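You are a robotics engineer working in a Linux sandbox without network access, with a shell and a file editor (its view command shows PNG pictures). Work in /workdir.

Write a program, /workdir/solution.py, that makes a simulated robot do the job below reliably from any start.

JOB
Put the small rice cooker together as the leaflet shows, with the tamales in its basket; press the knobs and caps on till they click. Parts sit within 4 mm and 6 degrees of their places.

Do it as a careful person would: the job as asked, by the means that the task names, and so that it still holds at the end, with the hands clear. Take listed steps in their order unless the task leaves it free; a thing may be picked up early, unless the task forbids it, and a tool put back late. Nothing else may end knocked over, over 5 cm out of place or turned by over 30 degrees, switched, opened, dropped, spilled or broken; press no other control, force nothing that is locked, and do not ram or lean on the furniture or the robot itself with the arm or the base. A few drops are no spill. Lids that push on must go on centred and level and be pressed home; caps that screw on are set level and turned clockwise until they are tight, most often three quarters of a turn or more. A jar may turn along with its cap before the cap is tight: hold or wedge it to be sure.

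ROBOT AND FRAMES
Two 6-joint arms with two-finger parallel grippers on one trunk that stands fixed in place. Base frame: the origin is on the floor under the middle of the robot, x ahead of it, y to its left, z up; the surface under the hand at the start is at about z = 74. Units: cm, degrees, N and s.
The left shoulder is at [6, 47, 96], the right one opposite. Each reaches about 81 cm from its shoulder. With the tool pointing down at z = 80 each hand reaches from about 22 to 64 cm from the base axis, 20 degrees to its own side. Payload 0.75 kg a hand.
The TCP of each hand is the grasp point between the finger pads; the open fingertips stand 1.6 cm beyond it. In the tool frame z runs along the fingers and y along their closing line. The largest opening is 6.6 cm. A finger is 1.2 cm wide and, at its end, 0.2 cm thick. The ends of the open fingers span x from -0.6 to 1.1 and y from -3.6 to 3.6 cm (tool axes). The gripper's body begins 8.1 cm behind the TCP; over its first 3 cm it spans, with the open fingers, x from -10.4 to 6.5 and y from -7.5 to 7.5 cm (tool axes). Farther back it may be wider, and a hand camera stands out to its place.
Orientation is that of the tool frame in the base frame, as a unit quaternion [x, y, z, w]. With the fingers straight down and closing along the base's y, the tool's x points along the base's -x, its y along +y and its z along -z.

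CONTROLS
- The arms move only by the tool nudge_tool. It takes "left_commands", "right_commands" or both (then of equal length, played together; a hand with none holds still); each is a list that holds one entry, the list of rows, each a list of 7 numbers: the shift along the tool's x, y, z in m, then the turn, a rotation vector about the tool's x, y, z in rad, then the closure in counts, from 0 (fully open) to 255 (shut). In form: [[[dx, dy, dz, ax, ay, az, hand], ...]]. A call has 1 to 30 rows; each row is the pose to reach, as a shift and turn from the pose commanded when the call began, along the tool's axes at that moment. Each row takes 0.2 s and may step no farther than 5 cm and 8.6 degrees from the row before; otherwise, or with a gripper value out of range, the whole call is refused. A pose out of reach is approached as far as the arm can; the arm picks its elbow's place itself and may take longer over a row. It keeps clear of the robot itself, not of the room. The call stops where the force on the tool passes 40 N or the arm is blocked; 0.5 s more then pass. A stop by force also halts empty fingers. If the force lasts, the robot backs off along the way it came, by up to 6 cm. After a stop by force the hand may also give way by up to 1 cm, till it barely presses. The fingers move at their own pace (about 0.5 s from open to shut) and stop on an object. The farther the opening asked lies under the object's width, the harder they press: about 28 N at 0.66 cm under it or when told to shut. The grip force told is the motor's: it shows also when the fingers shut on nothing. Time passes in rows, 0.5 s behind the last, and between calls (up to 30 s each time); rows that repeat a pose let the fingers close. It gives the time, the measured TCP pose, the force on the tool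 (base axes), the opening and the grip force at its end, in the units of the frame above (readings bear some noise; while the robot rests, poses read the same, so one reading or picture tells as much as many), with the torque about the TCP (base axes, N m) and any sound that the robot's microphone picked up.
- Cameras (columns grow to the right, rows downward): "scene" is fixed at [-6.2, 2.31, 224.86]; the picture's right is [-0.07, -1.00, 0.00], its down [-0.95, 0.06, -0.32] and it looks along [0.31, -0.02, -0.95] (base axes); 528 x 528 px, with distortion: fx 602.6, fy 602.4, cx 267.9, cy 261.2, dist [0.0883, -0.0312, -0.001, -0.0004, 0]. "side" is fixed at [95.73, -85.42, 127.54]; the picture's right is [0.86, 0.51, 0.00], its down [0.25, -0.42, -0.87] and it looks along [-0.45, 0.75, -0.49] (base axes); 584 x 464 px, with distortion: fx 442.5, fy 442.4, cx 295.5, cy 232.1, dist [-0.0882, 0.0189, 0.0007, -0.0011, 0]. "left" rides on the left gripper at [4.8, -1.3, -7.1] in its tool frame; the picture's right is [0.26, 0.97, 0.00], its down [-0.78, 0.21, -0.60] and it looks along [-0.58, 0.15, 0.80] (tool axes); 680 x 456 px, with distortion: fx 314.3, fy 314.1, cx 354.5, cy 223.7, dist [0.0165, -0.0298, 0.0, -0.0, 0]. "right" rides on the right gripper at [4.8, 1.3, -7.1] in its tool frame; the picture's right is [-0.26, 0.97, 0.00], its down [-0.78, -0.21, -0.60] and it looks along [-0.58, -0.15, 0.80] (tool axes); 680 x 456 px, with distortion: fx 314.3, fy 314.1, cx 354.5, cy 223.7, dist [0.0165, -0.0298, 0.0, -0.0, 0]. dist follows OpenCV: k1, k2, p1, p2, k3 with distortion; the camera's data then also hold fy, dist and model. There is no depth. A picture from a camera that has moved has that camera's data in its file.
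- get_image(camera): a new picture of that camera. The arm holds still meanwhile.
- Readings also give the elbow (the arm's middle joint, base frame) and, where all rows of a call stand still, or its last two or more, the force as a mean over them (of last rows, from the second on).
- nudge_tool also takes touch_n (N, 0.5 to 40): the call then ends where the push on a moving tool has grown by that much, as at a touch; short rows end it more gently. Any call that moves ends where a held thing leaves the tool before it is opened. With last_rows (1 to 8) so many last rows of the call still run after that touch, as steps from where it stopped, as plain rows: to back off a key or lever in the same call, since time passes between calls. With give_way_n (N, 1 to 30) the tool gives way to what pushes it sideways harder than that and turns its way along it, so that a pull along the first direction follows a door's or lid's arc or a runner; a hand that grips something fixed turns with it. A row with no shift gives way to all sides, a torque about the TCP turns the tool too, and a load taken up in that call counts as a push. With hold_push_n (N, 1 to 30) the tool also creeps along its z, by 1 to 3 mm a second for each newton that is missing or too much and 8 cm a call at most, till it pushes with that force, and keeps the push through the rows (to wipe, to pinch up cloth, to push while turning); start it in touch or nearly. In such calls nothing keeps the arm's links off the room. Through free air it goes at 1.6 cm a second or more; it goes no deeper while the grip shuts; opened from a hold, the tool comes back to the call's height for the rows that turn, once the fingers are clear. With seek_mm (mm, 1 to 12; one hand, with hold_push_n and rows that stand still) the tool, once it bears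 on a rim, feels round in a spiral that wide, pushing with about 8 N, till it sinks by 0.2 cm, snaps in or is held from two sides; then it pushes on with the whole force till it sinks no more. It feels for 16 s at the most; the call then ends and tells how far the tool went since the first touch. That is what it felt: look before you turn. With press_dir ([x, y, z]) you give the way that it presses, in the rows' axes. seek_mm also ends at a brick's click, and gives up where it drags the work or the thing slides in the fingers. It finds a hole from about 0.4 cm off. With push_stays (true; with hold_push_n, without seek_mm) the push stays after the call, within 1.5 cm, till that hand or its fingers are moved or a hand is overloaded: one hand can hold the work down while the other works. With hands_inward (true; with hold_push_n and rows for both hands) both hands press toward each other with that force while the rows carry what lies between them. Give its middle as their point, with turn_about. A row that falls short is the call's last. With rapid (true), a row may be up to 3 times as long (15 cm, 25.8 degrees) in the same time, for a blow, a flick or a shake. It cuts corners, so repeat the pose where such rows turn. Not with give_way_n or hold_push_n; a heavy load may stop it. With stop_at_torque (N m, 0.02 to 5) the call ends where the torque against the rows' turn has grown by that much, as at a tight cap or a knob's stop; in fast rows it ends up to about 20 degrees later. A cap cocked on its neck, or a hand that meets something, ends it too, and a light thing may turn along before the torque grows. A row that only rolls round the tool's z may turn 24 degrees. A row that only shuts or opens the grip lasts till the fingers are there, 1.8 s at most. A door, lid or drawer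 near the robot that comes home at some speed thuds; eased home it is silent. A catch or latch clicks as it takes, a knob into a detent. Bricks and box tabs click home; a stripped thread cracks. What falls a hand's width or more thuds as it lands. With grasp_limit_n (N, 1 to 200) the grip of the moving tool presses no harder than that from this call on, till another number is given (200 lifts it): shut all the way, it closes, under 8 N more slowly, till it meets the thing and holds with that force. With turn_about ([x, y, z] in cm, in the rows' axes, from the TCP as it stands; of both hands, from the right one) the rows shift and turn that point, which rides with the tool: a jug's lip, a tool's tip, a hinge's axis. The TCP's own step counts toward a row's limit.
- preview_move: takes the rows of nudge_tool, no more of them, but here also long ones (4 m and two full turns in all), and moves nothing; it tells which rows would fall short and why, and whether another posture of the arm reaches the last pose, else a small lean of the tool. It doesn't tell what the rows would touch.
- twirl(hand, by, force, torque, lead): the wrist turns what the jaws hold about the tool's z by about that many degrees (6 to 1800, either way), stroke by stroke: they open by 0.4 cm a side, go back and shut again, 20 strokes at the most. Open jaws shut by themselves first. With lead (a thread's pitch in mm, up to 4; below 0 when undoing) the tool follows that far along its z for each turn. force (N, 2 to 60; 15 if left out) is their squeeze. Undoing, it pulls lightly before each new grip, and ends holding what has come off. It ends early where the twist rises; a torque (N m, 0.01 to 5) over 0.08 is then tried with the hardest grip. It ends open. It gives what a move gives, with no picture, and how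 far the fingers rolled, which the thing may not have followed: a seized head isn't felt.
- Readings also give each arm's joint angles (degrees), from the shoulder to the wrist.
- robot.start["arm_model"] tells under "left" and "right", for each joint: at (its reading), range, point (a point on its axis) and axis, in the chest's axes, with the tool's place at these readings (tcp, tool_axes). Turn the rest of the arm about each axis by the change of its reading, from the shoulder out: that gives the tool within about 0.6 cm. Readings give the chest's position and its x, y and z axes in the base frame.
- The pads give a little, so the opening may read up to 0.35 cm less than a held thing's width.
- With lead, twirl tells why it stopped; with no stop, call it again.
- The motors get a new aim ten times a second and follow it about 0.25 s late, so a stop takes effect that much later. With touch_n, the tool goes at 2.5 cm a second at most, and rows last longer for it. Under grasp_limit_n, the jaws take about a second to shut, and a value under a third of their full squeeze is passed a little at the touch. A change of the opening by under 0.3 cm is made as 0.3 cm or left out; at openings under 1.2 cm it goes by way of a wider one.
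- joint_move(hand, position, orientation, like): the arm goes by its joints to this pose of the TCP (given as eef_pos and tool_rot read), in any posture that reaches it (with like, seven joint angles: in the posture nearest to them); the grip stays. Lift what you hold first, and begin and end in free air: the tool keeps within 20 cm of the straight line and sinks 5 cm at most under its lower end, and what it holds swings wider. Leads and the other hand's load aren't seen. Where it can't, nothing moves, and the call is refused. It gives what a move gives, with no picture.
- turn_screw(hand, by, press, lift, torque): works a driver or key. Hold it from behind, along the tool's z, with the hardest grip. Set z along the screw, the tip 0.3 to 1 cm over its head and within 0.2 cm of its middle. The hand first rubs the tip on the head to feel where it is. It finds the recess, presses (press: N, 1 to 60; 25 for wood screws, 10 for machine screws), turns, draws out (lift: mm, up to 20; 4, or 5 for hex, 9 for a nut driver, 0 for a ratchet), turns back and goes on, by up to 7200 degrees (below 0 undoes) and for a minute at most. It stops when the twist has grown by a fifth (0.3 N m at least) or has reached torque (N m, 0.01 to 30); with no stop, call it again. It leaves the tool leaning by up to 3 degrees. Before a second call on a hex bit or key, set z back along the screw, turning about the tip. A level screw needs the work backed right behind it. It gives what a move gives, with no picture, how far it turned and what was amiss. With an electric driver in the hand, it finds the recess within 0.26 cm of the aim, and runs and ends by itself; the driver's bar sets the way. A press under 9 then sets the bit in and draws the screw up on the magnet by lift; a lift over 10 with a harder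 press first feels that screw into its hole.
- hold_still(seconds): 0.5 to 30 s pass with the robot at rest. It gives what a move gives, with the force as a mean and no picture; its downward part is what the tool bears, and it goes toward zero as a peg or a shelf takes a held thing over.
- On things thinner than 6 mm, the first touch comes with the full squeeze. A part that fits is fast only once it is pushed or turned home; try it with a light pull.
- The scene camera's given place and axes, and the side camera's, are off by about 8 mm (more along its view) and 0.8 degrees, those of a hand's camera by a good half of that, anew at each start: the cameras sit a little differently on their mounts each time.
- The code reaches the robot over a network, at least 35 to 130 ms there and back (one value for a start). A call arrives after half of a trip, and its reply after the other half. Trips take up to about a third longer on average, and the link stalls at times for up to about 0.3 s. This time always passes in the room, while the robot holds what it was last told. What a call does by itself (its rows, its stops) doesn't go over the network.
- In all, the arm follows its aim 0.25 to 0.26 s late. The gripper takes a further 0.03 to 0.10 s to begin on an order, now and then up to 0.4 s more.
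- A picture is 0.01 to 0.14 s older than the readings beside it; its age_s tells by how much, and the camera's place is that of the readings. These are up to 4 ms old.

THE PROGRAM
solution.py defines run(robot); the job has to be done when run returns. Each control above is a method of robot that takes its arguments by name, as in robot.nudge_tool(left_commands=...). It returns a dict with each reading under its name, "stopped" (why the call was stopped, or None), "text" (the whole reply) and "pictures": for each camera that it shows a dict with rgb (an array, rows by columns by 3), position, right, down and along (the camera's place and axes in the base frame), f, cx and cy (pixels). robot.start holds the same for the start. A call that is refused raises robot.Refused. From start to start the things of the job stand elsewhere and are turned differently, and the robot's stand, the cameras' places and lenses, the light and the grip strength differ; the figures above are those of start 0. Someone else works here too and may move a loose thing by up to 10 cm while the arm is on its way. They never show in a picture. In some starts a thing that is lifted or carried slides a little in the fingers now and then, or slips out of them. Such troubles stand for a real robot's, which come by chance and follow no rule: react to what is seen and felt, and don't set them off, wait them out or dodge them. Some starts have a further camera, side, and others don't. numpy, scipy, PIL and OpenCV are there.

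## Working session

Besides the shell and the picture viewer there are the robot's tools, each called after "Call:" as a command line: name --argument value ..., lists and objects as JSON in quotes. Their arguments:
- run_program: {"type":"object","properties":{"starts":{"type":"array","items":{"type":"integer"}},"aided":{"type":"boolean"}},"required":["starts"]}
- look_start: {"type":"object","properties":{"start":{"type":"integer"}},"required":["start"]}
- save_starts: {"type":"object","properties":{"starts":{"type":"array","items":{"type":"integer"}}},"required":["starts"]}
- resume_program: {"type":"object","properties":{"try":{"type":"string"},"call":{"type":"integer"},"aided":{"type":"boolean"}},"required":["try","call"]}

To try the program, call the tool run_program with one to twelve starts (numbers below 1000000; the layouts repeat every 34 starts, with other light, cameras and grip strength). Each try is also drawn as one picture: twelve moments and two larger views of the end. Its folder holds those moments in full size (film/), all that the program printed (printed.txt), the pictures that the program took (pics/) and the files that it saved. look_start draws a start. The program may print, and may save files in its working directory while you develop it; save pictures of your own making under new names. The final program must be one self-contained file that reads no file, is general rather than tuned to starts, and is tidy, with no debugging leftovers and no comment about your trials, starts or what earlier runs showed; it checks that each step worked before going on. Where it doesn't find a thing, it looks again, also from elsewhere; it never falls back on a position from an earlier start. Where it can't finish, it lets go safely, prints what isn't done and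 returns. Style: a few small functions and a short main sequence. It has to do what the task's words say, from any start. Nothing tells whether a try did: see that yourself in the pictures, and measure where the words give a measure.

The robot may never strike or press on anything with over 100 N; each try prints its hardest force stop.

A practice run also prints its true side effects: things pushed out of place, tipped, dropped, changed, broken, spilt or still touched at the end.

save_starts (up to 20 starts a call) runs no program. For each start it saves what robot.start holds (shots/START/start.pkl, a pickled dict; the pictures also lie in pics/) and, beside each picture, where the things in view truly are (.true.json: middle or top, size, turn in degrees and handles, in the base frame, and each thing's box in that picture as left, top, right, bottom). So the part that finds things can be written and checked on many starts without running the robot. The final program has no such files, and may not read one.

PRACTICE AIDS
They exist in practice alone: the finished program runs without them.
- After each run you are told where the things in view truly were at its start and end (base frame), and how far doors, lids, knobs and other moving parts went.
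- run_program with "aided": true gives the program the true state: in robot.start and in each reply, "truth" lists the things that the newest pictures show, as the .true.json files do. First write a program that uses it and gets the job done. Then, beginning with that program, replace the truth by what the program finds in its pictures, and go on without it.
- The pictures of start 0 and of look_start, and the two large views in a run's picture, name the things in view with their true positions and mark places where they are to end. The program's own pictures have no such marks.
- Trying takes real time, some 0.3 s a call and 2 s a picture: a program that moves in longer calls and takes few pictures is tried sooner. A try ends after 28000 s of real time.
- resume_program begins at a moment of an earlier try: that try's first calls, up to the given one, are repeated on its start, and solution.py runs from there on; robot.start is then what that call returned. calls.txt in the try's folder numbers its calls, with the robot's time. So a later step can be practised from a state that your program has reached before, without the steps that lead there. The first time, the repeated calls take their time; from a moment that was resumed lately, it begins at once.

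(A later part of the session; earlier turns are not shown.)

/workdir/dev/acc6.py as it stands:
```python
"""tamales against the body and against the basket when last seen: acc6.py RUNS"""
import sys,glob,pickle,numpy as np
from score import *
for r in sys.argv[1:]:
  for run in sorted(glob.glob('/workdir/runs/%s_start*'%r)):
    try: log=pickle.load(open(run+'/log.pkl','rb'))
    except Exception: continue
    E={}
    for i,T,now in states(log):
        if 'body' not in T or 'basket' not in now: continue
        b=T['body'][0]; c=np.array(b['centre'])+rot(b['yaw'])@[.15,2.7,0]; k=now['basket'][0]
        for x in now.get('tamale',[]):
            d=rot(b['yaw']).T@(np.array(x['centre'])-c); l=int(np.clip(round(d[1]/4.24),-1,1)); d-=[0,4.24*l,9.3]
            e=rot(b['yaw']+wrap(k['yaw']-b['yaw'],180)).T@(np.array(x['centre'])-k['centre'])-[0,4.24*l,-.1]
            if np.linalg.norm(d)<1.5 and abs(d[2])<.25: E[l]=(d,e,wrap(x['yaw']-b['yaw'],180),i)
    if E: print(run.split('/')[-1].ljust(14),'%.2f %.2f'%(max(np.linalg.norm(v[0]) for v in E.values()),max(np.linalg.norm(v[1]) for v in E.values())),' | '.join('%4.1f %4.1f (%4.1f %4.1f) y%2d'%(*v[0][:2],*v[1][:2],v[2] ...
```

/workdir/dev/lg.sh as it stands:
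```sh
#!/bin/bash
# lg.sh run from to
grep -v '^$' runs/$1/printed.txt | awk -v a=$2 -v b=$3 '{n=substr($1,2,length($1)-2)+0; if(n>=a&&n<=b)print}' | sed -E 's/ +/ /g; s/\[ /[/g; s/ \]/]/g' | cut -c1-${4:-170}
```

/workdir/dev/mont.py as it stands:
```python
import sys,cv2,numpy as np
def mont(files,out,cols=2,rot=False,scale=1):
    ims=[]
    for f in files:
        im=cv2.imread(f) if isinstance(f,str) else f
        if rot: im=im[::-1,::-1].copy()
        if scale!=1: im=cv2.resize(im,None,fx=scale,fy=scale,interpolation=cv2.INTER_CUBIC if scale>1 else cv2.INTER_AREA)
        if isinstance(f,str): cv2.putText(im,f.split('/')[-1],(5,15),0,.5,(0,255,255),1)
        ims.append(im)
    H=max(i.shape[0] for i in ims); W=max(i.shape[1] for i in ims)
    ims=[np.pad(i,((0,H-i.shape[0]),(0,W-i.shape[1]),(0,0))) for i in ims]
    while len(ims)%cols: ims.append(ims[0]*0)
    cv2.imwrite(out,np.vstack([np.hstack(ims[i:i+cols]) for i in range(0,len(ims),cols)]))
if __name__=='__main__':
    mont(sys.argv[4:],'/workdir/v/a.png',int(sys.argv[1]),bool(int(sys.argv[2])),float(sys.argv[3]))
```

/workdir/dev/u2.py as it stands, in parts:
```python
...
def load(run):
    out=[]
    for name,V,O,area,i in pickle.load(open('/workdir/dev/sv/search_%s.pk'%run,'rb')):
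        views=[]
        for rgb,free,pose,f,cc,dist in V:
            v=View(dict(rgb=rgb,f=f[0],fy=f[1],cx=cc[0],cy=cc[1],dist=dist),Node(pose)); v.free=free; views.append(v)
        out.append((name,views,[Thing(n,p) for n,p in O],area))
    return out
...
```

Call:
run_program --starts '[1114,298,286,287,299,304,308,313,312,316,323,297]' --aided true

```text
start 1114: the simulator could not run this start; take another

start 298: the simulator could not run this start; take another

start 286: the simulator could not run this start; take another

start 287: the simulator could not run this start; take another

start 299: the simulator could not run this start; take another

start 304: the simulator could not run this start; take another

start 308: the program ran to its end; ended at 914 s after 589 calls; force stops 0; side effects: none; picture: runs/039_start308/film.png
truly, at the start (base frame, cm): small cooker body middle [37.5, 2.2, 79.7], turned 2.0 degrees; small inner pot middle [50.4, 27.0, 79.1], turned -90.0 degrees; steamer basket middle [50.2, -21.2, 76.9], turned -90.0 degrees; tamale middle [28.1, 23.5, 75.5], turned -90.0 degrees; tamale middle [33.2, 23.5, 75.5], turned -90.0 degrees; tamale middle [38.3, 23.5, 75.5], turned -90.0 degrees; inner lid middle [31.7, -41.3, 77.0], turned 88.0 degrees; outer lid middle [35.0, 40.4, 76.4], turned -90.0 degrees; float valve middle [59.4, 56.9, 75.3], turned -89.0 degrees; drip cup middle [47.2, -34.1, 76.8], turned 176.0 degrees; paddle holder middle [55.1, 3.0, 77.0], turned -108.0 degrees; rice paddle middle [45.2, -51.5, 82.5], turned 27.0 degrees; lid knob middle [57.2, 41.9, 75.5], turned 52.0 degrees; vent cap middle [27.6, -23.9, 75.2], turned 117.0 degrees; timer knob middle [36.9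, -22.7, 75.3], turned -118.0 degrees; button cap middle [50.1, 38.8, 75.2], turned -49.0 degrees
truly, at the end (base frame, cm): small cooker body middle [39.5, 4.8, 79.7], turned -36.0 degrees; small inner pot middle [41.2, 7.0, 82.7], turned -127.0 degrees; steamer basket middle [41.3, 6.9, 89.1], turned -36.0 degrees; tamale middle [41.2, 6.9, 89.0], turned 144.0 degrees; tamale middle [43.8, 10.1, 89.0], turned -37.0 degrees; tamale middle [38.7, 3.5, 89.0], turned -36.0 degrees; inner lid middle [41.3, 6.8, 93.5], turned -160.0 degrees; outer lid middle [41.3, 6.9, 93.1], turned -37.0 degrees; float valve middle [36.8, 10.2, 93.6], turned -179.0 degrees; drip cup middle [28.7, 5.7, 81.6], turned 140.0 degrees; paddle holder middle [43.8, -5.5, 80.9], turned -106.0 degrees; rice paddle middle [43.7, -5.5, 86.9], turned -168.0 degrees; lid knob middle [41.3, 6.8, 96.2], turned 14.0 degrees; vent cap middle [45.7, 3.6, 94.4], turned 61.0 degrees; timer knob middle [31.5, -1.9, 78.9], turned -168.0 degrees; button cap middle [35.7, -5.0, 78.8], turned 15.0 degrees

start 313: the program ran to its end; ended at 987 s after 582 calls; force stops 0; side effects: none; picture: runs/039_start313/film.png
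truly, at the start (base frame, cm): small cooker body middle [45.3, -3.4, 79.7], turned 1.0 degrees; small inner pot middle [55.4, 22.0, 79.1], turned -90.0 degrees; steamer basket middle [55.2, -26.2, 76.9], turned -90.0 degrees; tamale middle [30.7, 17.5, 75.5], turned 20.0 degrees; tamale middle [38.2, 18.5, 75.5], turned -90.0 degrees; tamale middle [43.3, 18.5, 75.5], turned -90.0 degrees; inner lid middle [38.5, -48.3, 77.0], turned -103.0 degrees; outer lid middle [40.0, 35.4, 76.4], turned -90.0 degrees; float valve middle [62.6, 1.0, 75.3], turned 132.0 degrees; drip cup middle [29.1, -28.1, 76.4], turned -150.0 degrees; paddle holder middle [29.6, 4.8, 77.0], turned -108.0 degrees; rice paddle middle [69.3, -22.9, 82.5], turned -163.0 degrees; lid knob middle [59.4, 51.3, 75.1], turned -21.0 degrees; vent cap middle [60.3, -6.1, 74.8], turned 105.0 degrees; timer knob middle [38.2, -30.0, 75.3], turned 74.0 degrees; button cap middle [39.2, 52.7, 74.8], turned -110.0 degrees
truly, at the end (base frame, cm): small cooker body middle [40.9, -2.6, 79.7], turned -100.0 degrees; small inner pot middle [43.7, -3.2, 82.7], turned 169.0 degrees; steamer basket middle [43.6, -3.2, 89.1], turned 80.0 degrees; tamale middle [39.5, -2.6, 89.0], turned 80.0 degrees; tamale middle [43.6, -3.2, 89.0], turned -99.0 degrees; tamale middle [47.7, -3.8, 89.0], turned -100.0 degrees; inner lid middle [43.6, -3.3, 93.5], turned 178.0 degrees; outer lid middle [43.6, -3.2, 93.1], turned -100.0 degrees; float valve middle [44.5, 2.2, 93.6], turned -178.0 degrees; drip cup middle [36.9, 7.3, 81.6], turned 65.0 degrees; paddle holder middle [33.7, -11.1, 80.9], turned -150.0 degrees; rice paddle middle [33.7, -11.2, 86.9], turned -52.0 degrees; lid knob middle [43.6, -3.3, 96.2],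 turned -159.0 degrees; vent cap middle [42.7, -8.6, 94.4], turned 16.0 degrees; timer knob middle [31.3, 1.5, 78.9], turned -31.0 degrees; button cap middle [30.4, -3.6, 78.8], turned 151.0 degrees

start 312: the program ran to its end; ended at 910 s after 540 calls; force stops 0; side effects: none; picture: runs/039_start312/film.png
truly, at the start (base frame, cm): small cooker body middle [51.2, 4.1, 79.7], turned 93.0 degrees; small inner pot middle [55.4, 27.0, 79.1], turned -90.0 degrees; steamer basket middle [62.2, -21.3, 76.9], turned -96.0 degrees; tamale middle [33.1, 23.5, 75.5], turned -90.0 degrees; tamale middle [32.6, 12.4, 75.1], turned 72.0 degrees; tamale middle [43.3, 23.5, 75.5], turned -90.0 degrees; inner lid middle [36.3, -35.8, 77.0], turned 57.0 degrees; outer lid middle [40.0, 40.4, 76.4], turned -90.0 degrees; float valve middle [62.3, 55.3, 75.3], turned 113.0 degrees; drip cup middle [29.3, -13.7, 76.6], turned -71.0 degrees; paddle holder middle [42.7, -18.9, 77.4], turned 158.0 degrees; rice paddle middle [69.8, -48.4, 82.5], turned -120.0 degrees; lid knob middle [63.7, 40.7, 75.5], turned 162.0 degrees; vent cap middle [55.9, -46.1, 74.8], turned 64.0 degrees; timer knob middle [48.6, -16.1, 75.3], turned 3.0 degrees; button cap middle [43.2, 53.1, 74.8], turned -35.0 degrees
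truly, at the end (base frame, cm): small cooker body middle [44.0, 1.8, 79.7], turned -46.0 degrees; small inner pot middle [46.1, 3.5, 82.7], turned -136.0 degrees; steamer basket middle [46.0, 3.6, 89.1], turned -46.0 degrees; tamale middle [42.9, 0.7, 89.0], turned -45.0 degrees; tamale middle [45.8, 3.6, 89.0], turned 135.0 degrees; inner lid middle [45.9, 3.7, 93.5], turned 21.0 degrees; outer lid middle [45.8, 3.7, 93.1], turned -46.0 degrees; float valve middle [42.0, 7.6, 93.6], turned 127.0 degrees; drip cup middle [33.4, 4.4, 81.6], turned -46.0 degrees; paddle holder middle [46.5, -9.0, 80.9], turned 111.0 degrees; rice paddle middle [46.4, -9.0, 86.9], turned 4.0 degrees; lid knob middle [45.9, 3.7, 96.2], turned 117.0 degrees; vent cap middle [49.7, -0.2, 94.4], turned 19.0 degrees; timer knob middle [35.0, -3.6, 78.9], turned -152.0 degrees; button cap middle [38.6, -7.3, 78.8], turned -120.0 degrees; lid mat middle [47.4, -28.0, 75.9], turned -90.0 degrees

start 316: the simulator could not run this start; take another

start 323: the program ran to its end; ended at 1082 s after 653 calls; force stops 0; side effects: none; picture: runs/039_start323/film.png
truly, at the start (base frame, cm): small cooker body middle [50.4, 9.3, 79.7], turned 91.0 degrees; small inner pot middle [57.3, 31.5, 79.1], turned -89.0 degrees; steamer basket middle [55.2, -16.2, 76.9], turned -90.0 degrees; tamale middle [35.1, 27.7, 75.5], turned -89.0 degrees; tamale middle [40.2, 27.7, 75.5], turned -89.0 degrees; tamale middle [45.3, 27.8, 75.5], turned -89.0 degrees; inner lid middle [36.1, -36.5, 77.0], turned 179.0 degrees; outer lid middle [41.7, 44.7, 76.4], turned -89.0 degrees; float valve middle [59.4, 41.4, 75.7], turned -150.0 degrees; drip cup middle [29.9,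 -16.6, 76.6], turned 128.0 degrees; paddle holder middle [31.6, 17.3, 77.0], turned 131.0 degrees; rice paddle middle [70.3, -38.3, 82.5], turned 146.0 degrees; lid knob middle [60.8, 55.1, 75.4], turned 133.0 degrees; vent cap middle [52.3, -47.5, 74.8], turned -27.0 degrees; timer knob middle [32.2, 9.9, 74.9], turned -119.0 degrees; button cap middle [54.9, 44.3, 75.2], turned -89.0 degrees
truly, at the end (base frame, cm): small cooker body middle [50.4, 6.9, 79.7], turned -20.0 degrees; small inner pot middle [51.6, 9.4, 82.7], turned -107.0 degrees; steamer basket middle [51.6, 9.4, 89.1], turned -20.0 degrees; tamale middle [51.4, 9.3, 89.0], turned -20.0 degrees; tamale middle [49.9, 5.4, 89.0], turned -21.0 degrees; tamale middle [52.8, 13.4, 89.0], turned -20.0 degrees; inner lid middle [51.5, 9.3, 93.5], turned -40.0 degrees; outer lid middle [51.5, 9.4, 93.1], turned -20.0 degrees; float valve middle [46.3, 11.1, 93.6], turned -166.0 degrees; drip cup middle [39.8, 4.6, 81.6], turned 20.0 degrees; paddle holder middle [57.3, -1.7, 80.9], turned 115.0 degrees; rice paddle middle [57.2, -1.8, 86.9], turned -152.0 degrees; lid knob middle [51.5, 9.3, 96.2], turned -37.0 degrees; vent cap middle [56.7, 7.5, 94.4], turned -51.0 degrees; timer knob middle [44.6, -1.9, 78.9], turned -139.0 degrees; button cap middle [49.5, -3.7, 78.8], turned -106.0 degrees

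start 297: the simulator could not run this start; take another
```

```bash
cd /workdir; ls -d runs/039*; for d in runs/039*; do echo $d $(ls $d | wc -l) $(ls $d/pics 2>/dev/null| wc -l); done; free -m; df -h /workdir /tmp | cat; ps aux --sort=-rss | head -5 | cut -c1-200; du -sh runs
```

```text
runs/039_start1114
runs/039_start286
runs/039_start287
runs/039_start297
runs/039_start298
runs/039_start299
runs/039_start304
runs/039_start308
runs/039_start312
runs/039_start313
runs/039_start316
runs/039_start323
runs/039_start1114 190 404
runs/039_start286 181 376
runs/039_start287 183 386
runs/039_start297 170 354
runs/039_start298 206 438
runs/039_start299 193 410
runs/039_start304 176 376
runs/039_start308 208 438
runs/039_start312 187 390
runs/039_start313 196 404
runs/039_start316 188 396
runs/039_start323 224 466
               total        used        free      shared  buff/cache   available
Mem:            3984         422        2902          13         949        3562
Swap:              0           0           0
Filesystem      Size  Used Avail Use% Mounted on
/dev/vda        252G   29G   53G  36% /
/dev/vda        252G   29G   53G  36% /
USER       PID %CPU %MEM    VSZ   RSS TTY      STAT START   TIME COMMAND
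root         1  0.6  0.3  69316 15780 ?        S<Ll Dec26   8:01 /process_api --firecracker-init --addr 0.0.0.0:2024 --max-ws-buffer-size 32768 --block-local-connections --log-vsock-port 5002 --contro
agent    25988  0.0  0.1   7112  4236 ?        R    06:30   0:00 ps aux --sort=-rss
agent    25990  0.0  0.0   7696  3348 ?        S    06:30   0:00 cut -c1-200
27G	runs
```

```bash
cd /workdir; for s in 1114 286 287 297 298 299 304 316; do d=runs/039_start$s; echo "== $s: $(ls $d | grep -v '^d[0-9]\|^ck' | tr '\n' ' ') last: $(ls -t $d | head -1) $(stat -c %y $d/$(ls -t $d | head -1) | cut -c12-19)"; grep -v '^$' $d/printed.txt 2>/dev/null | tail -2 | cut -c1-160; done
```

```text
== 1114: pics printed.txt solution.py  last: printed.txt 06:24:29
[521] over paddle 0.00/0.08  off [ 0.42 -0.56 -1.39] t3.8 y0.4 | err [-0.07  0.04 -4.91] T2 dy3 z3.8 hand [ 3.49 -0.25  3.48] [ 2.1  3.1 -4.1]
[525] cooker body 0.69 214
== 286: pics printed.txt solution.py  last: d530_over.jpg 06:24:31
[530] held paddle holder 0.62/0.39  | err [ 0.06 -0.53 -0.04] T1 hand [ 0.02 -0.01  0.06] [ 0.2  9.7 -0.5]
[530] over paddle holder 0.00/0.39  off [-0.02 -0.06  6.78] t1.0 y0.0 | err [ 0.06 -0.53 -0.04] T1 z10.6 hand [ 0.02 -0.01  0.06] [ 0.2  9.7 -0.5]
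== 287: pics printed.txt solution.py  last: d500_pick.jpg 06:24:30
[500] rolls [0.73 0.61 0.72 0.61 0.69]
[500] pick paddle 0.73/0.86  | err [-0.02 -0.16 -0.01] T90 dy-0
== 297: pics printed.txt solution.py  last: d484_over.jpg 06:24:31
[484] held paddle 0.61/0.22  | err [ 0.03  0.16 -0.11] T1 dy-0 hand [-0.04 -0.01 -0.01] [-0.5  0.1 -0.1]
[484] over paddle 0.00/0.22  off [ 0.17 -0.13  8.1 ] t0.2 y0.1 | err [ 0.04  0.08 -0.11] T1 dy-0 z8.6 hand [-0.04 -0.01 -0.01] [-0.5  0.1 -0.1]
== 298: pics printed.txt solution.py  last: ck_577.pkl 06:24:32
[577] final paddle 0.42  off [ 0.04 -0.03 -0.07] t0.1 y2.5 | err [-0.06 -0.04 -0.17] T0 dy0 z0.5
[577] checkpoint 577 t=840
== 299: pics printed.txt solution.py  last: printed.txt 06:24:38
[521] checkpoint 521 t=784
[521] plan drip cup right 2.0 (array([34.,  0.]), np.float64(0.0))  tilt 20.0 lean 0.0 -5.2 -0.0 roll 0.0
== 304: pics printed.txt solution.py  last: d504_pick.jpg 06:24:31
[504] rolls [0.57 0.57 0.56 0.37 0.38 0.38 0.28 0.27 0.27]
[504] pick paddle 0.57/0.26  | err [-0.08  0.18 -0.11] T90 dy-0
== 316: pics printed.txt solution.py  last: d550_held.jpg 05:53:39
[548] grip 4.46 33.2 [-0.16  0.08  0.04] [-6.5, 15.0, 2.0]
[550] held drip cup 0.66/0.35  | err [ 0.02  0.02 -0.01] T0 hand [-0.02  0.03  0.02] [-0.1 -0.1  0.1]
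```

```bash
cd /workdir; for s in 1114 286 287 297 298 299 304 316 308 312 313 323; do echo "== $s"; grep "TROUBLE\|Giving\|Traceback" runs/039_start$s/printed.txt | cut -c1-120; awk '/plan lid knob/{f=1} /plan paddle holder/{f=0} f' runs/039_start$s/printed.txt | grep "over outer" | sed -E 's/ +/ /g; s/\[ /[/g; s/ \]/]/g' | cut -c1-70; done; dev/lg.sh 039_start1114 495 530 190
```

```text
== 1114
[119] TROUBLE the basket stands otherwise than was thought
[428] over outer lid 0.00/0.53 off [-0.01 0.06 -0.01] t0.1 y1.7 | err 
[432] over outer lid 0.00/0.55 off [0.11 -0.03 0.04] t0.3 y0.1 | err [
== 286
[436] TROUBLE the paddle holder is not where it was
[424] over outer lid 0.00/0.52 off [-0.02 -0.07 -0.] t0.2 y1.5 | err [
[428] over outer lid 0.00/0.51 off [0.1 -0. 0.08] t0.3 y0.0 | err [0.1
== 287
[428] over outer lid 0.00/0.49 off [-0.18 -0.11 -0.01] t0.3 y1.0 | err
[432] over outer lid 0.00/0.47 off [-0.01 -0.02 -0.03] t0.2 y0.0 | err
== 297
[415] over outer lid 0.00/0.54 off [-0.2 0.01 -0.04] t0.2 y0.6 | err [
[419] over outer lid 0.00/0.55 off [0. 0.05 -0.05] t0.2 y0.1 | err [0.
== 298
[101] TROUBLE the left arm was stopped: stopped in row 5 (left hand): the held thing left the tool; the commanded pose i
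[490] over outer lid 0.00/0.48 off [-0.13 0.01 -0.03] t0.2 y2.0 | err 
[494] over outer lid 0.00/0.48 off [0.06 0.11 -0.03] t0.1 y0.6 | err [
== 299
[492] over outer lid 0.00/0.71 off [-0.12 -0.14 0.] t0.3 y1.4 | err [-
[496] over outer lid 0.00/0.69 off [0.04 0.05 0.06] t0.2 y0.0 | err [0
== 304
[295] TROUBLE the right arm was stopped: stopped in row 2 (right hand): the held thing left the tool; the commanded pose
[446] over outer lid 0.00/0.56 off [0.04 -0.14 -0.] t0.3 y0.2 | err [0
[450] over outer lid 0.00/0.55 off [0.08 -0.04 -0.02] t0.2 y0.0 | err 
== 316
[510] over outer lid 0.00/0.54 off [-0.16 0.05 -0.01] t0.0 y0.9 | err 
[514] over outer lid 0.00/0.50 off [-0.02 0.11 -0.02] t0.0 y0.4 | err 
== 308
[62] TROUBLE the timer knob is not where it was
[486] over outer lid 0.00/0.54 off [-0.1 -0.12 0.03] t0.1 y1.6 | err [
[490] over outer lid 0.00/0.54 off [-0.1 -0.12 0.14] t0.3 y0.1 | err [
[494] over outer lid 0.00/0.51 off [0.08 -0.01 0.04] t0.0 y0.2 | err [
== 312
[452] over outer lid 0.00/0.50 off [-0.11 -0.03 -0.01] t0.1 y0.0 | err
== 313
[464] over outer lid 0.00/0.61 off [-0.06 -0.01 0.01] t0.1 y1.4 | err 
[468] over outer lid 0.00/0.60 off [-0.01 0.03 0.01] t0.0 y0.2 | err [
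== 323
[61] TROUBLE something has been moved
[532] over outer lid 0.00/0.56 off [0.05 0.04 0.] t0.2 y0.1 | err [0.0
[499] cooker body 0.66 214
[499] cooker outer lid 0.72 110
[499] cooker paddle holder 0.64 67
[499] held paddle 0.35/0.33 | err [0.49 -0.42 -0.17] T1 dy3 hand [-0.04 0.14 0.4] [-0.6 0.8 0.6]
[499] over paddle 0.00/0.33 off [0.08 0.02 8.22] t1.0 y0.7 | err [0.28 -0.53 -0.18] T1 dy3 z8.8 hand [-0.04 0.14 0.4] [-0.6 0.8 0.6]
[502] cooker body 0.69 215
[502] cooker outer lid 0.73 109
[502] cooker paddle holder 0.66 70
[502] held paddle 0.49/0.27 | err [0.12 -0.09 -0.07] T2 dy2 hand [-0.41 0.06 0.74] [0.3 -3.5 -0.6]
[502] over paddle 0.00/0.27 off [0.03 1.25 7.04] t4.7 y0.4 | err [-0.08 -0.14 -0.09] T2 dy2 z7.5 hand [-0.41 0.06 0.74] [0.3 -3.5 -0.6]
[505] peck [0.17 -0.16 5.49] of 5.65 F 2.8 [-0.1, -0.6, 3.4]
[506] peck [-0.27 0.01 4.85] of 5.65 F 2.8 [-6.1, -5.4, 0.8]
[507] down paddle 0.00 off [0.03 0.15 -0.] t0.1 y0.0 hand [-0.41 0.06 0.74] [0.3 -3.5 -0.6]
[509] cooker body 0.71 215
[509] cooker outer lid 0.73 109
[509] cooker paddle holder 0.64 76
[509] held paddle 0.41/0.31 | err [0.36 0.04 -1.59] T1 dy2 hand [0.85 -0.17 1.52] [1.4 0.3 -2.2]
[509] over paddle 0.00/0.31 off [0.65 -0.54 -1.49] t4.3 y0.3 | err [0.09 0.07 -1.52] T1 dy2 z0.5 hand [0.85 -0.17 1.52] [1.4 0.3 -2.2]
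[513] cooker body 0.69 216
[513] cooker outer lid 0.73 109
[513] cooker paddle holder 0.55 66
[513] held paddle 0.41/0.39 | err [0.02 0.15 -1.86] T2 dy2 hand [0.88 -0.07 1.91] [0.4 -2.9 -1.2]
[513] over paddle 0.00/0.39 off [-0.26 0.72 -0.09] t3.8 y0.5 | err [-0.28 0.1 -1.71] T2 dy2 z2.0 hand [0.88 -0.07 1.91] [0.4 -2.9 -1.2]
[517] cooker body 0.69 216
[517] cooker outer lid 0.73 109
[517] cooker paddle holder 0.61 66
[517] held paddle 0.38/0.16 | err [0.17 -0.01 -3.33] T1 dy3 hand [2.16 -0.14 2.73] [1.2 -0.4 -2.3]
[517] over paddle 0.00/0.16 off [0.19 -0.37 -1.16] t2.6 y0.4 | err [0. -0.09 -3.37] T1 dy3 z2.6 hand [2.16 -0.14 2.73] [1.2 -0.4 -2.3]
[521] cooker body 0.7 216
[521] cooker outer lid 0.74 109
[521] cooker paddle holder 0.57 76
[521] held paddle 0.43/0.08 | err [0.18 0.01 -4.86] T2 dy3 hand [3.49 -0.25 3.48] [2.1 3.1 -4.1]
[521] over paddle 0.00/0.08 off [0.42 -0.56 -1.39] t3.8 y0.4 | err [-0.07 0.04 -4.91] T2 dy3 z3.8 hand [3.49 -0.25 3.48] [2.1 3.1 -4.1]
[525] cooker body 0.69 214
```

```bash
cd /workdir/dev; OMP_NUM_THREADS=1 python acc.py 039; cat > acc1.py <<'EOF'
import pickle,numpy as np
rows=pickle.load(open('/workdir/dev/acc.pkl','rb'))
N=['pot','basket','inner lid','outer lid','float valve','vent cap','lid knob']
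for r,H in rows:
    if 'lid knob' not in H: continue
    m=max(np.linalg.norm(H[n][-1][1:3]) for n in N if n in H)
    print(r.ljust(14),'%.2f'%m,'yaw %4d'%H['pot'][-1][5],' | '.join('%s %4.1f %4.1f'%(n[:2],*H[n][-1][1:3]) for n in N if n in H),'dy %d'%H['outer lid'][-1][4], '  <<<' if m>.4 else '')
EOF
python acc1.py; OMP_NUM_THREADS=1 python score.py 039; OMP_NUM_THREADS=1 python acc6.py 039
```

```text
039_start308   0.13 yaw  -36 po -0.1  0.1 | ba  0.1  0.1 | in  0.1 -0.0 | ou  0.1  0.1 | fl -0.0  0.1 | ve  0.1 -0.0 | li  0.1 -0.0 dy -1 
039_start312   0.28 yaw  -46 po  0.1 -0.0 | ba -0.1 -0.0 | in -0.2 -0.0 | ou -0.3 -0.1 | fl -0.2 -0.1 | ve -0.3  0.0 | li -0.2 -0.0 dy 0 
039_start313   0.17 yaw -100 po -0.0  0.2 | ba -0.0  0.1 | in  0.1  0.1 | ou -0.0  0.1 | fl -0.0  0.0 | ve -0.1  0.1 | li  0.1  0.1 dy 0 
039_start323   0.17 yaw  -20 po  0.1  0.1 | ba  0.1  0.1 | in  0.1 -0.1 | ou  0.0  0.0 | fl  0.1 -0.2 | ve  0.1  0.0 | li  0.1 -0.1 dy 0 
308  15 
312  15 ta1 3.8
313  15 
323  15 ta1 2.5 ta1 2.5
039_start308   0.25 0.23 -0.0  0.0 (-0.1 -0.0) y 0 | -0.0 -0.0 (-0.1 -0.1) y 0 |  0.2 -0.1 ( 0.1 -0.2) y-1 589 590
039_start312   0.25 0.38 -0.1 -0.0 (-0.1 -0.0) y 1 | -0.2 -0.2 (-0.1 -0.1) y 1 | -0.1 -0.2 (-0.1 -0.4) y 1 540 541
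039_start313   0.19 0.16  0.1  0.2 ( 0.1  0.1) y 0 | -0.0  0.1 ( 0.0  0.0) y 1 | -0.1 -0.0 (-0.1 -0.1) y 0 582 583
039_start323   0.12 0.25 -0.1 -0.0 (-0.2 -0.1) y-1 | -0.0 -0.1 (-0.2 -0.2) y 0 | -0.1 -0.0 (-0.2 -0.1) y 0 653 654
```

```bash
cd /workdir; dev/lg.sh 039_start1114 476 498 190; ls runs/039_start1114/d49* runs/039_start1114/d5*; python dev/mont.py 1 0 1.0 runs/039_start1114/d499_over.jpg runs/039_start1114/d502_over.jpg runs/039_start1114/d509_over.jpg
```

```text
[477] peck [0.01 0.08 2.78] of 3.18 F 0.9 [0.3, 0.7, 3.7]
[480] down drip cup 0.00 off [-0.03 0.24 0.36] t0.5 y0.0 hand [0.02 -0.07 -0.07] [-0.6 -0.2 0.2]
[483] cooker body 0.44 125
[483] cooker outer lid 0.55 41
[483] placed drip cup 0.60/0.57 off [-0.12 0.04 0.02] t0.7 y0.0 | err [0.09 -0.25 -0.06] T0 z5.2
[483] final drip cup 0.40 off [-0.12 0.1 0.01] t0.0 y0.0 | err [0.1 -0.17 -0.07] T0 z5.2
[483] checkpoint 483 t=721
[483] plan paddle right 0.4 True tilt 55.0 lean 0.0 0.0 -0.2 roll 0.0
[488] rolls [0.61 0.55 0.58 0.33 0.35 0.35 0.62]
[488] pick paddle 0.64/0.66 | err [0.14 0.45 0.47] T90 dy-4
[490] rolls [0.33 0.41 0.4 0.4 0.48 0.49 0.26 0.38 0.38 0.32 0.39 0.39 0.19 0.25 0.25]
[490] pick paddle 0.50/0.45 | err [0.09 0.47 0.48] T90 dy-3
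[491] grip 1.62 25.5 [0.18 -0.11 -0.] [0.2, -1.1, 5.6]
[493] held paddle 0.40/0.10 | err [0.03 0.51 0.52] T90 dy-3 hand [0.03 0.09 0.06] [-0.2 -0.1 0.3]
runs/039_start1114/d490_pick.jpg
runs/039_start1114/d493_held.jpg
runs/039_start1114/d499_held.jpg
runs/039_start1114/d499_over.jpg
runs/039_start1114/d502_held.jpg
runs/039_start1114/d502_over.jpg
runs/039_start1114/d509_held.jpg
runs/039_start1114/d509_over.jpg
runs/039_start1114/d513_held.jpg
runs/039_start1114/d513_over.jpg
runs/039_start1114/d517_held.jpg
runs/039_start1114/d517_over.jpg
runs/039_start1114/d521_held.jpg
runs/039_start1114/d521_over.jpg
```

View /workdir/v/a.png

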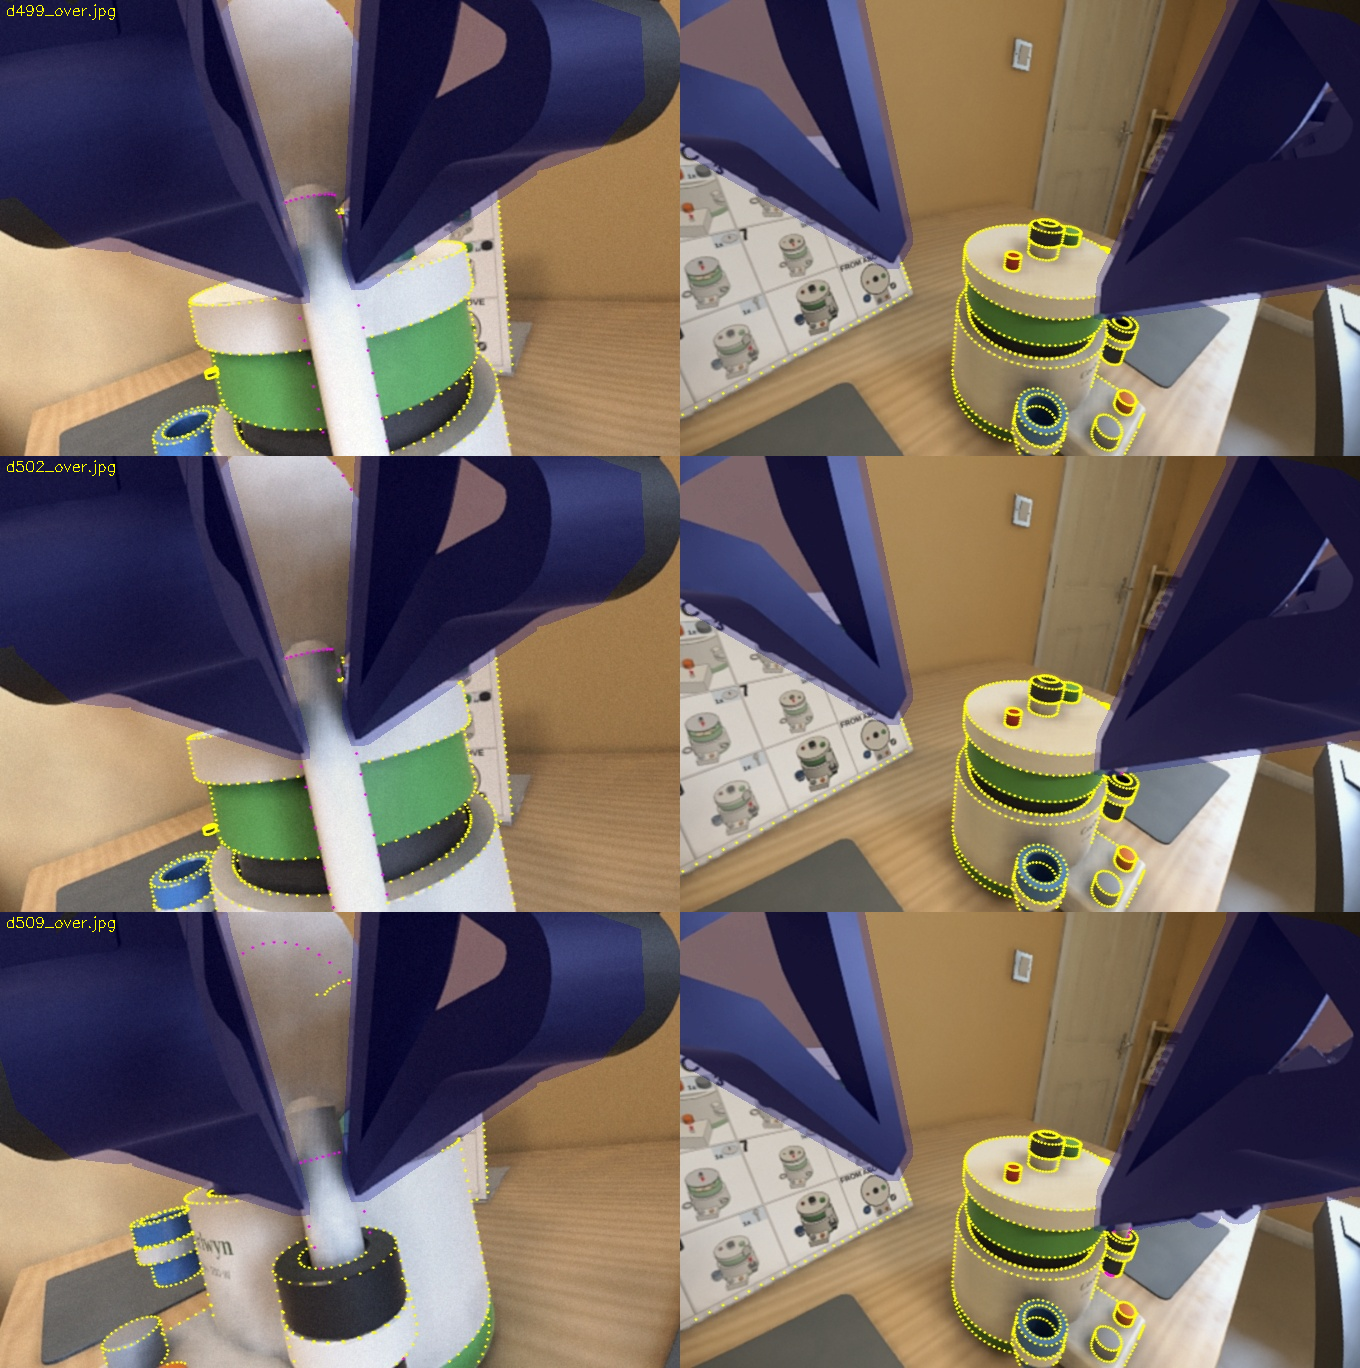

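```bash
cd /workdir; python dev/mont.py 2 0 1.0 runs/039_start1114/d488_pick.jpg runs/039_start1114/d490_pick.jpg runs/039_start1114/d493_held.jpg runs/039_start298/$(ls runs/039_start298 | grep pick | tail -2 | head -1); grep -h "pick paddle [0-9]\|find paddle [0-9]" runs/03[239]_start*/printed.txt | grep T90 | sed -E 's/ +/ /g' | head -40; sed -n 138,160p src/b_shapes.py; grep -n "def stances" -A25 src/f_find.py
```

```text
[465] pick paddle 0.67/0.49 | err [ 0.01 0.56 -0.02] T90 dy1
[467] pick paddle 0.66/0.19 | err [-0. 0.56 -0.03] T90 dy0
[485] pick paddle 0.55/0.00 | err [ 0.08 0.32 -0.12] T90 dy1
[488] pick paddle 0.61/0.03 | err [ 0.05 0.34 -0.12] T90 dy1
[456] pick paddle 0.75/0.42 | err [-0.03 0.31 -0.07] T90 dy-1
[460] pick paddle 0.73/0.23 | err [-0.05 0.29 -0.07] T90 dy-1
[477] pick paddle 0.74/0.44 | err [ 0.17 -0.03 -0.03] T90 dy-0
[479] pick paddle 0.74/0.19 | err [ 0.17 0.1 -0.09] T90 dy-0
[540] pick paddle 0.61/0.68 | err [0.1 0.33 0.38] T90 dy-1
[542] pick paddle 0.54/0.49 | err [0.04 0.33 0.39] T90 dy-2
[549] pick paddle 0.52/0.65 | err [0.02 0.24 0.38] T90 dy-3
[555] pick paddle 0.56/0.00 | err [0.03 0.25 0.38] T90 dy-1
[560] pick paddle 0.37/0.13 | err [0.05 0.25 0.38] T90 dy-1
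[563] pick paddle 0.40/0.66 | err [0.05 0.25 0.38] T90 dy-1
[656] pick paddle 0.70/0.64 | err [ 0.04 0.51 -0.03] T90 dy1
[658] pick paddle 0.68/0.44 | err [ 0.02 0.51 -0.02] T90 dy0
[502] pick paddle 0.67/0.60 | err [-0.18 0.41 -0.1 ] T90 dy-1
[504] pick paddle 0.69/0.33 | err [-0.18 0.4 -0.1 ] T90 dy-0
[519] pick paddle 0.76/0.44 | err [0.07 0.07 0.02] T90 dy-1
[525] pick paddle 0.71/0.61 | err [ 0.14 0.14 -0.03] T90 dy-0
[528] pick paddle 0.73/0.46 | err [ 0.14 0.13 -0.05] T90 dy-0
[488] pick paddle 0.64/0.66 | err [0.14 0.45 0.47] T90 dy-4
[490] pick paddle 0.50/0.45 | err [0.09 0.47 0.48] T90 dy-3
[484] pick paddle 0.60/0.19 | err [ 0.28 0.07 -0.04] T90 dy-1
[486] pick paddle 0.59/0.19 | err [ 0.26 0.05 -0.03] T90 dy-1
[500] pick paddle 0.73/0.86 | err [-0.02 -0.16 -0.01] T90 dy-0
[549] pick paddle 0.61/0.49 | err [-0.05 0.33 -0.02] T90 dy1
[552] pick paddle 0.64/0.35 | err [-0.06 0.35 -0.01] T90 dy0
[504] pick paddle 0.57/0.26 | err [-0.08 0.18 -0.11] T90 dy-0


def paddle_shape():
    shape = Shape().tube(0.9, 0, 10.2)
    shape.boxes += [(0, 0, 13.3, 2.4, 0.3, 1.9, 0.2), (0, 0, 13.3, 1.3, 0.3, 3.55, 0.2)]
    radial = turn(EY, np.arange(-150, 151, 7.5)) @ EZ
    outward = unit(radial / [2.6, 1, 3.7])
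    for face in (EY, -EY):
        shape.edge(radial * [2.55, 0, 3.65] + 13.3 * EZ + 0.25 * face, np.cross(EY, outward), unit(outward + face), 0.05)
    return shape


def leaflet_shape():
    """The sheet, with the room that its stand takes behind it."""
    shape, corners = Shape(), np.array([(0, -21.1, 0), (0, 21.1, 0), (0, 21.1, 30), (0, -21.1, 30)])
    shape.boxes.append((7, 0, 15, 7, 21.4, 15, 0.2))
    for a, b in zip(corners, np.roll(corners, 1, 0)):
        shape.line(a, b, 30, unit(a + b - 30 * EZ), 0.01, 90, 0)
    return shape


def finger_edges(opening):
    """The sharp edges of both fingers in the tool frame."""
40:def stances(name):
41-    kind = KINDS[name]
42-    if name == "leaflet":
43-        return [Stance(frame(rotation=turn(EY, 28.6)), 0, 0, [10], np.arange(-15, 16, 5), 1.0)]
44-    heights = np.arange(kind.height - 0.2, 1.5, -3.5) if name.startswith("paddle") else [kind.height - 0.2]
45-    yaws = np.arange(0, kind.period + 1e-3, 4 if name in BIG else 12)
46-    standing = Stance(np.eye(4), kind.length, kind.width, heights, yaws, 1.0)
47-    on_side = frame((-kind.height / 2, 0, kind.width), turn(EY, 90) @ turn(EZ, 90))
48-    lying = Stance(on_side, kind.height / 2, kind.width, [1.5 * kind.width], np.arange(0, 360, 15), 0.9)
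49-    return [standing] if name in (*BIG, *FIXTURES, "tamale") else [standing, lying]
50-
51-
52-def oblong(stance):
53-    return stance.length > stance.width + 1
54-
55-
56-def colour_maps(views, masks, colour, grid, heights):
57-    """For each place of the grid: how much the views see the colour at these heights, and how much they see."""
58-    sums = 0.0
59-    for view, mask in zip(views, masks):
60-        layers = np.float32(np.dstack([mask * view.likeness(colour), mask]))
61-        sharpness = np.minimum(view.focal[0] / np.linalg.norm(grid - view.pose[:3, 3], axis=2) / 8, 1) ** 2
62-        for height in heights:
63-            pixels = view.project(grid + height * EZ)
64-            sums += sample(layers, pixels) * (sharpness * view.shows(pixels) / len(heights) / len(views))[..., None]
65-    return np.float32(sums)
```

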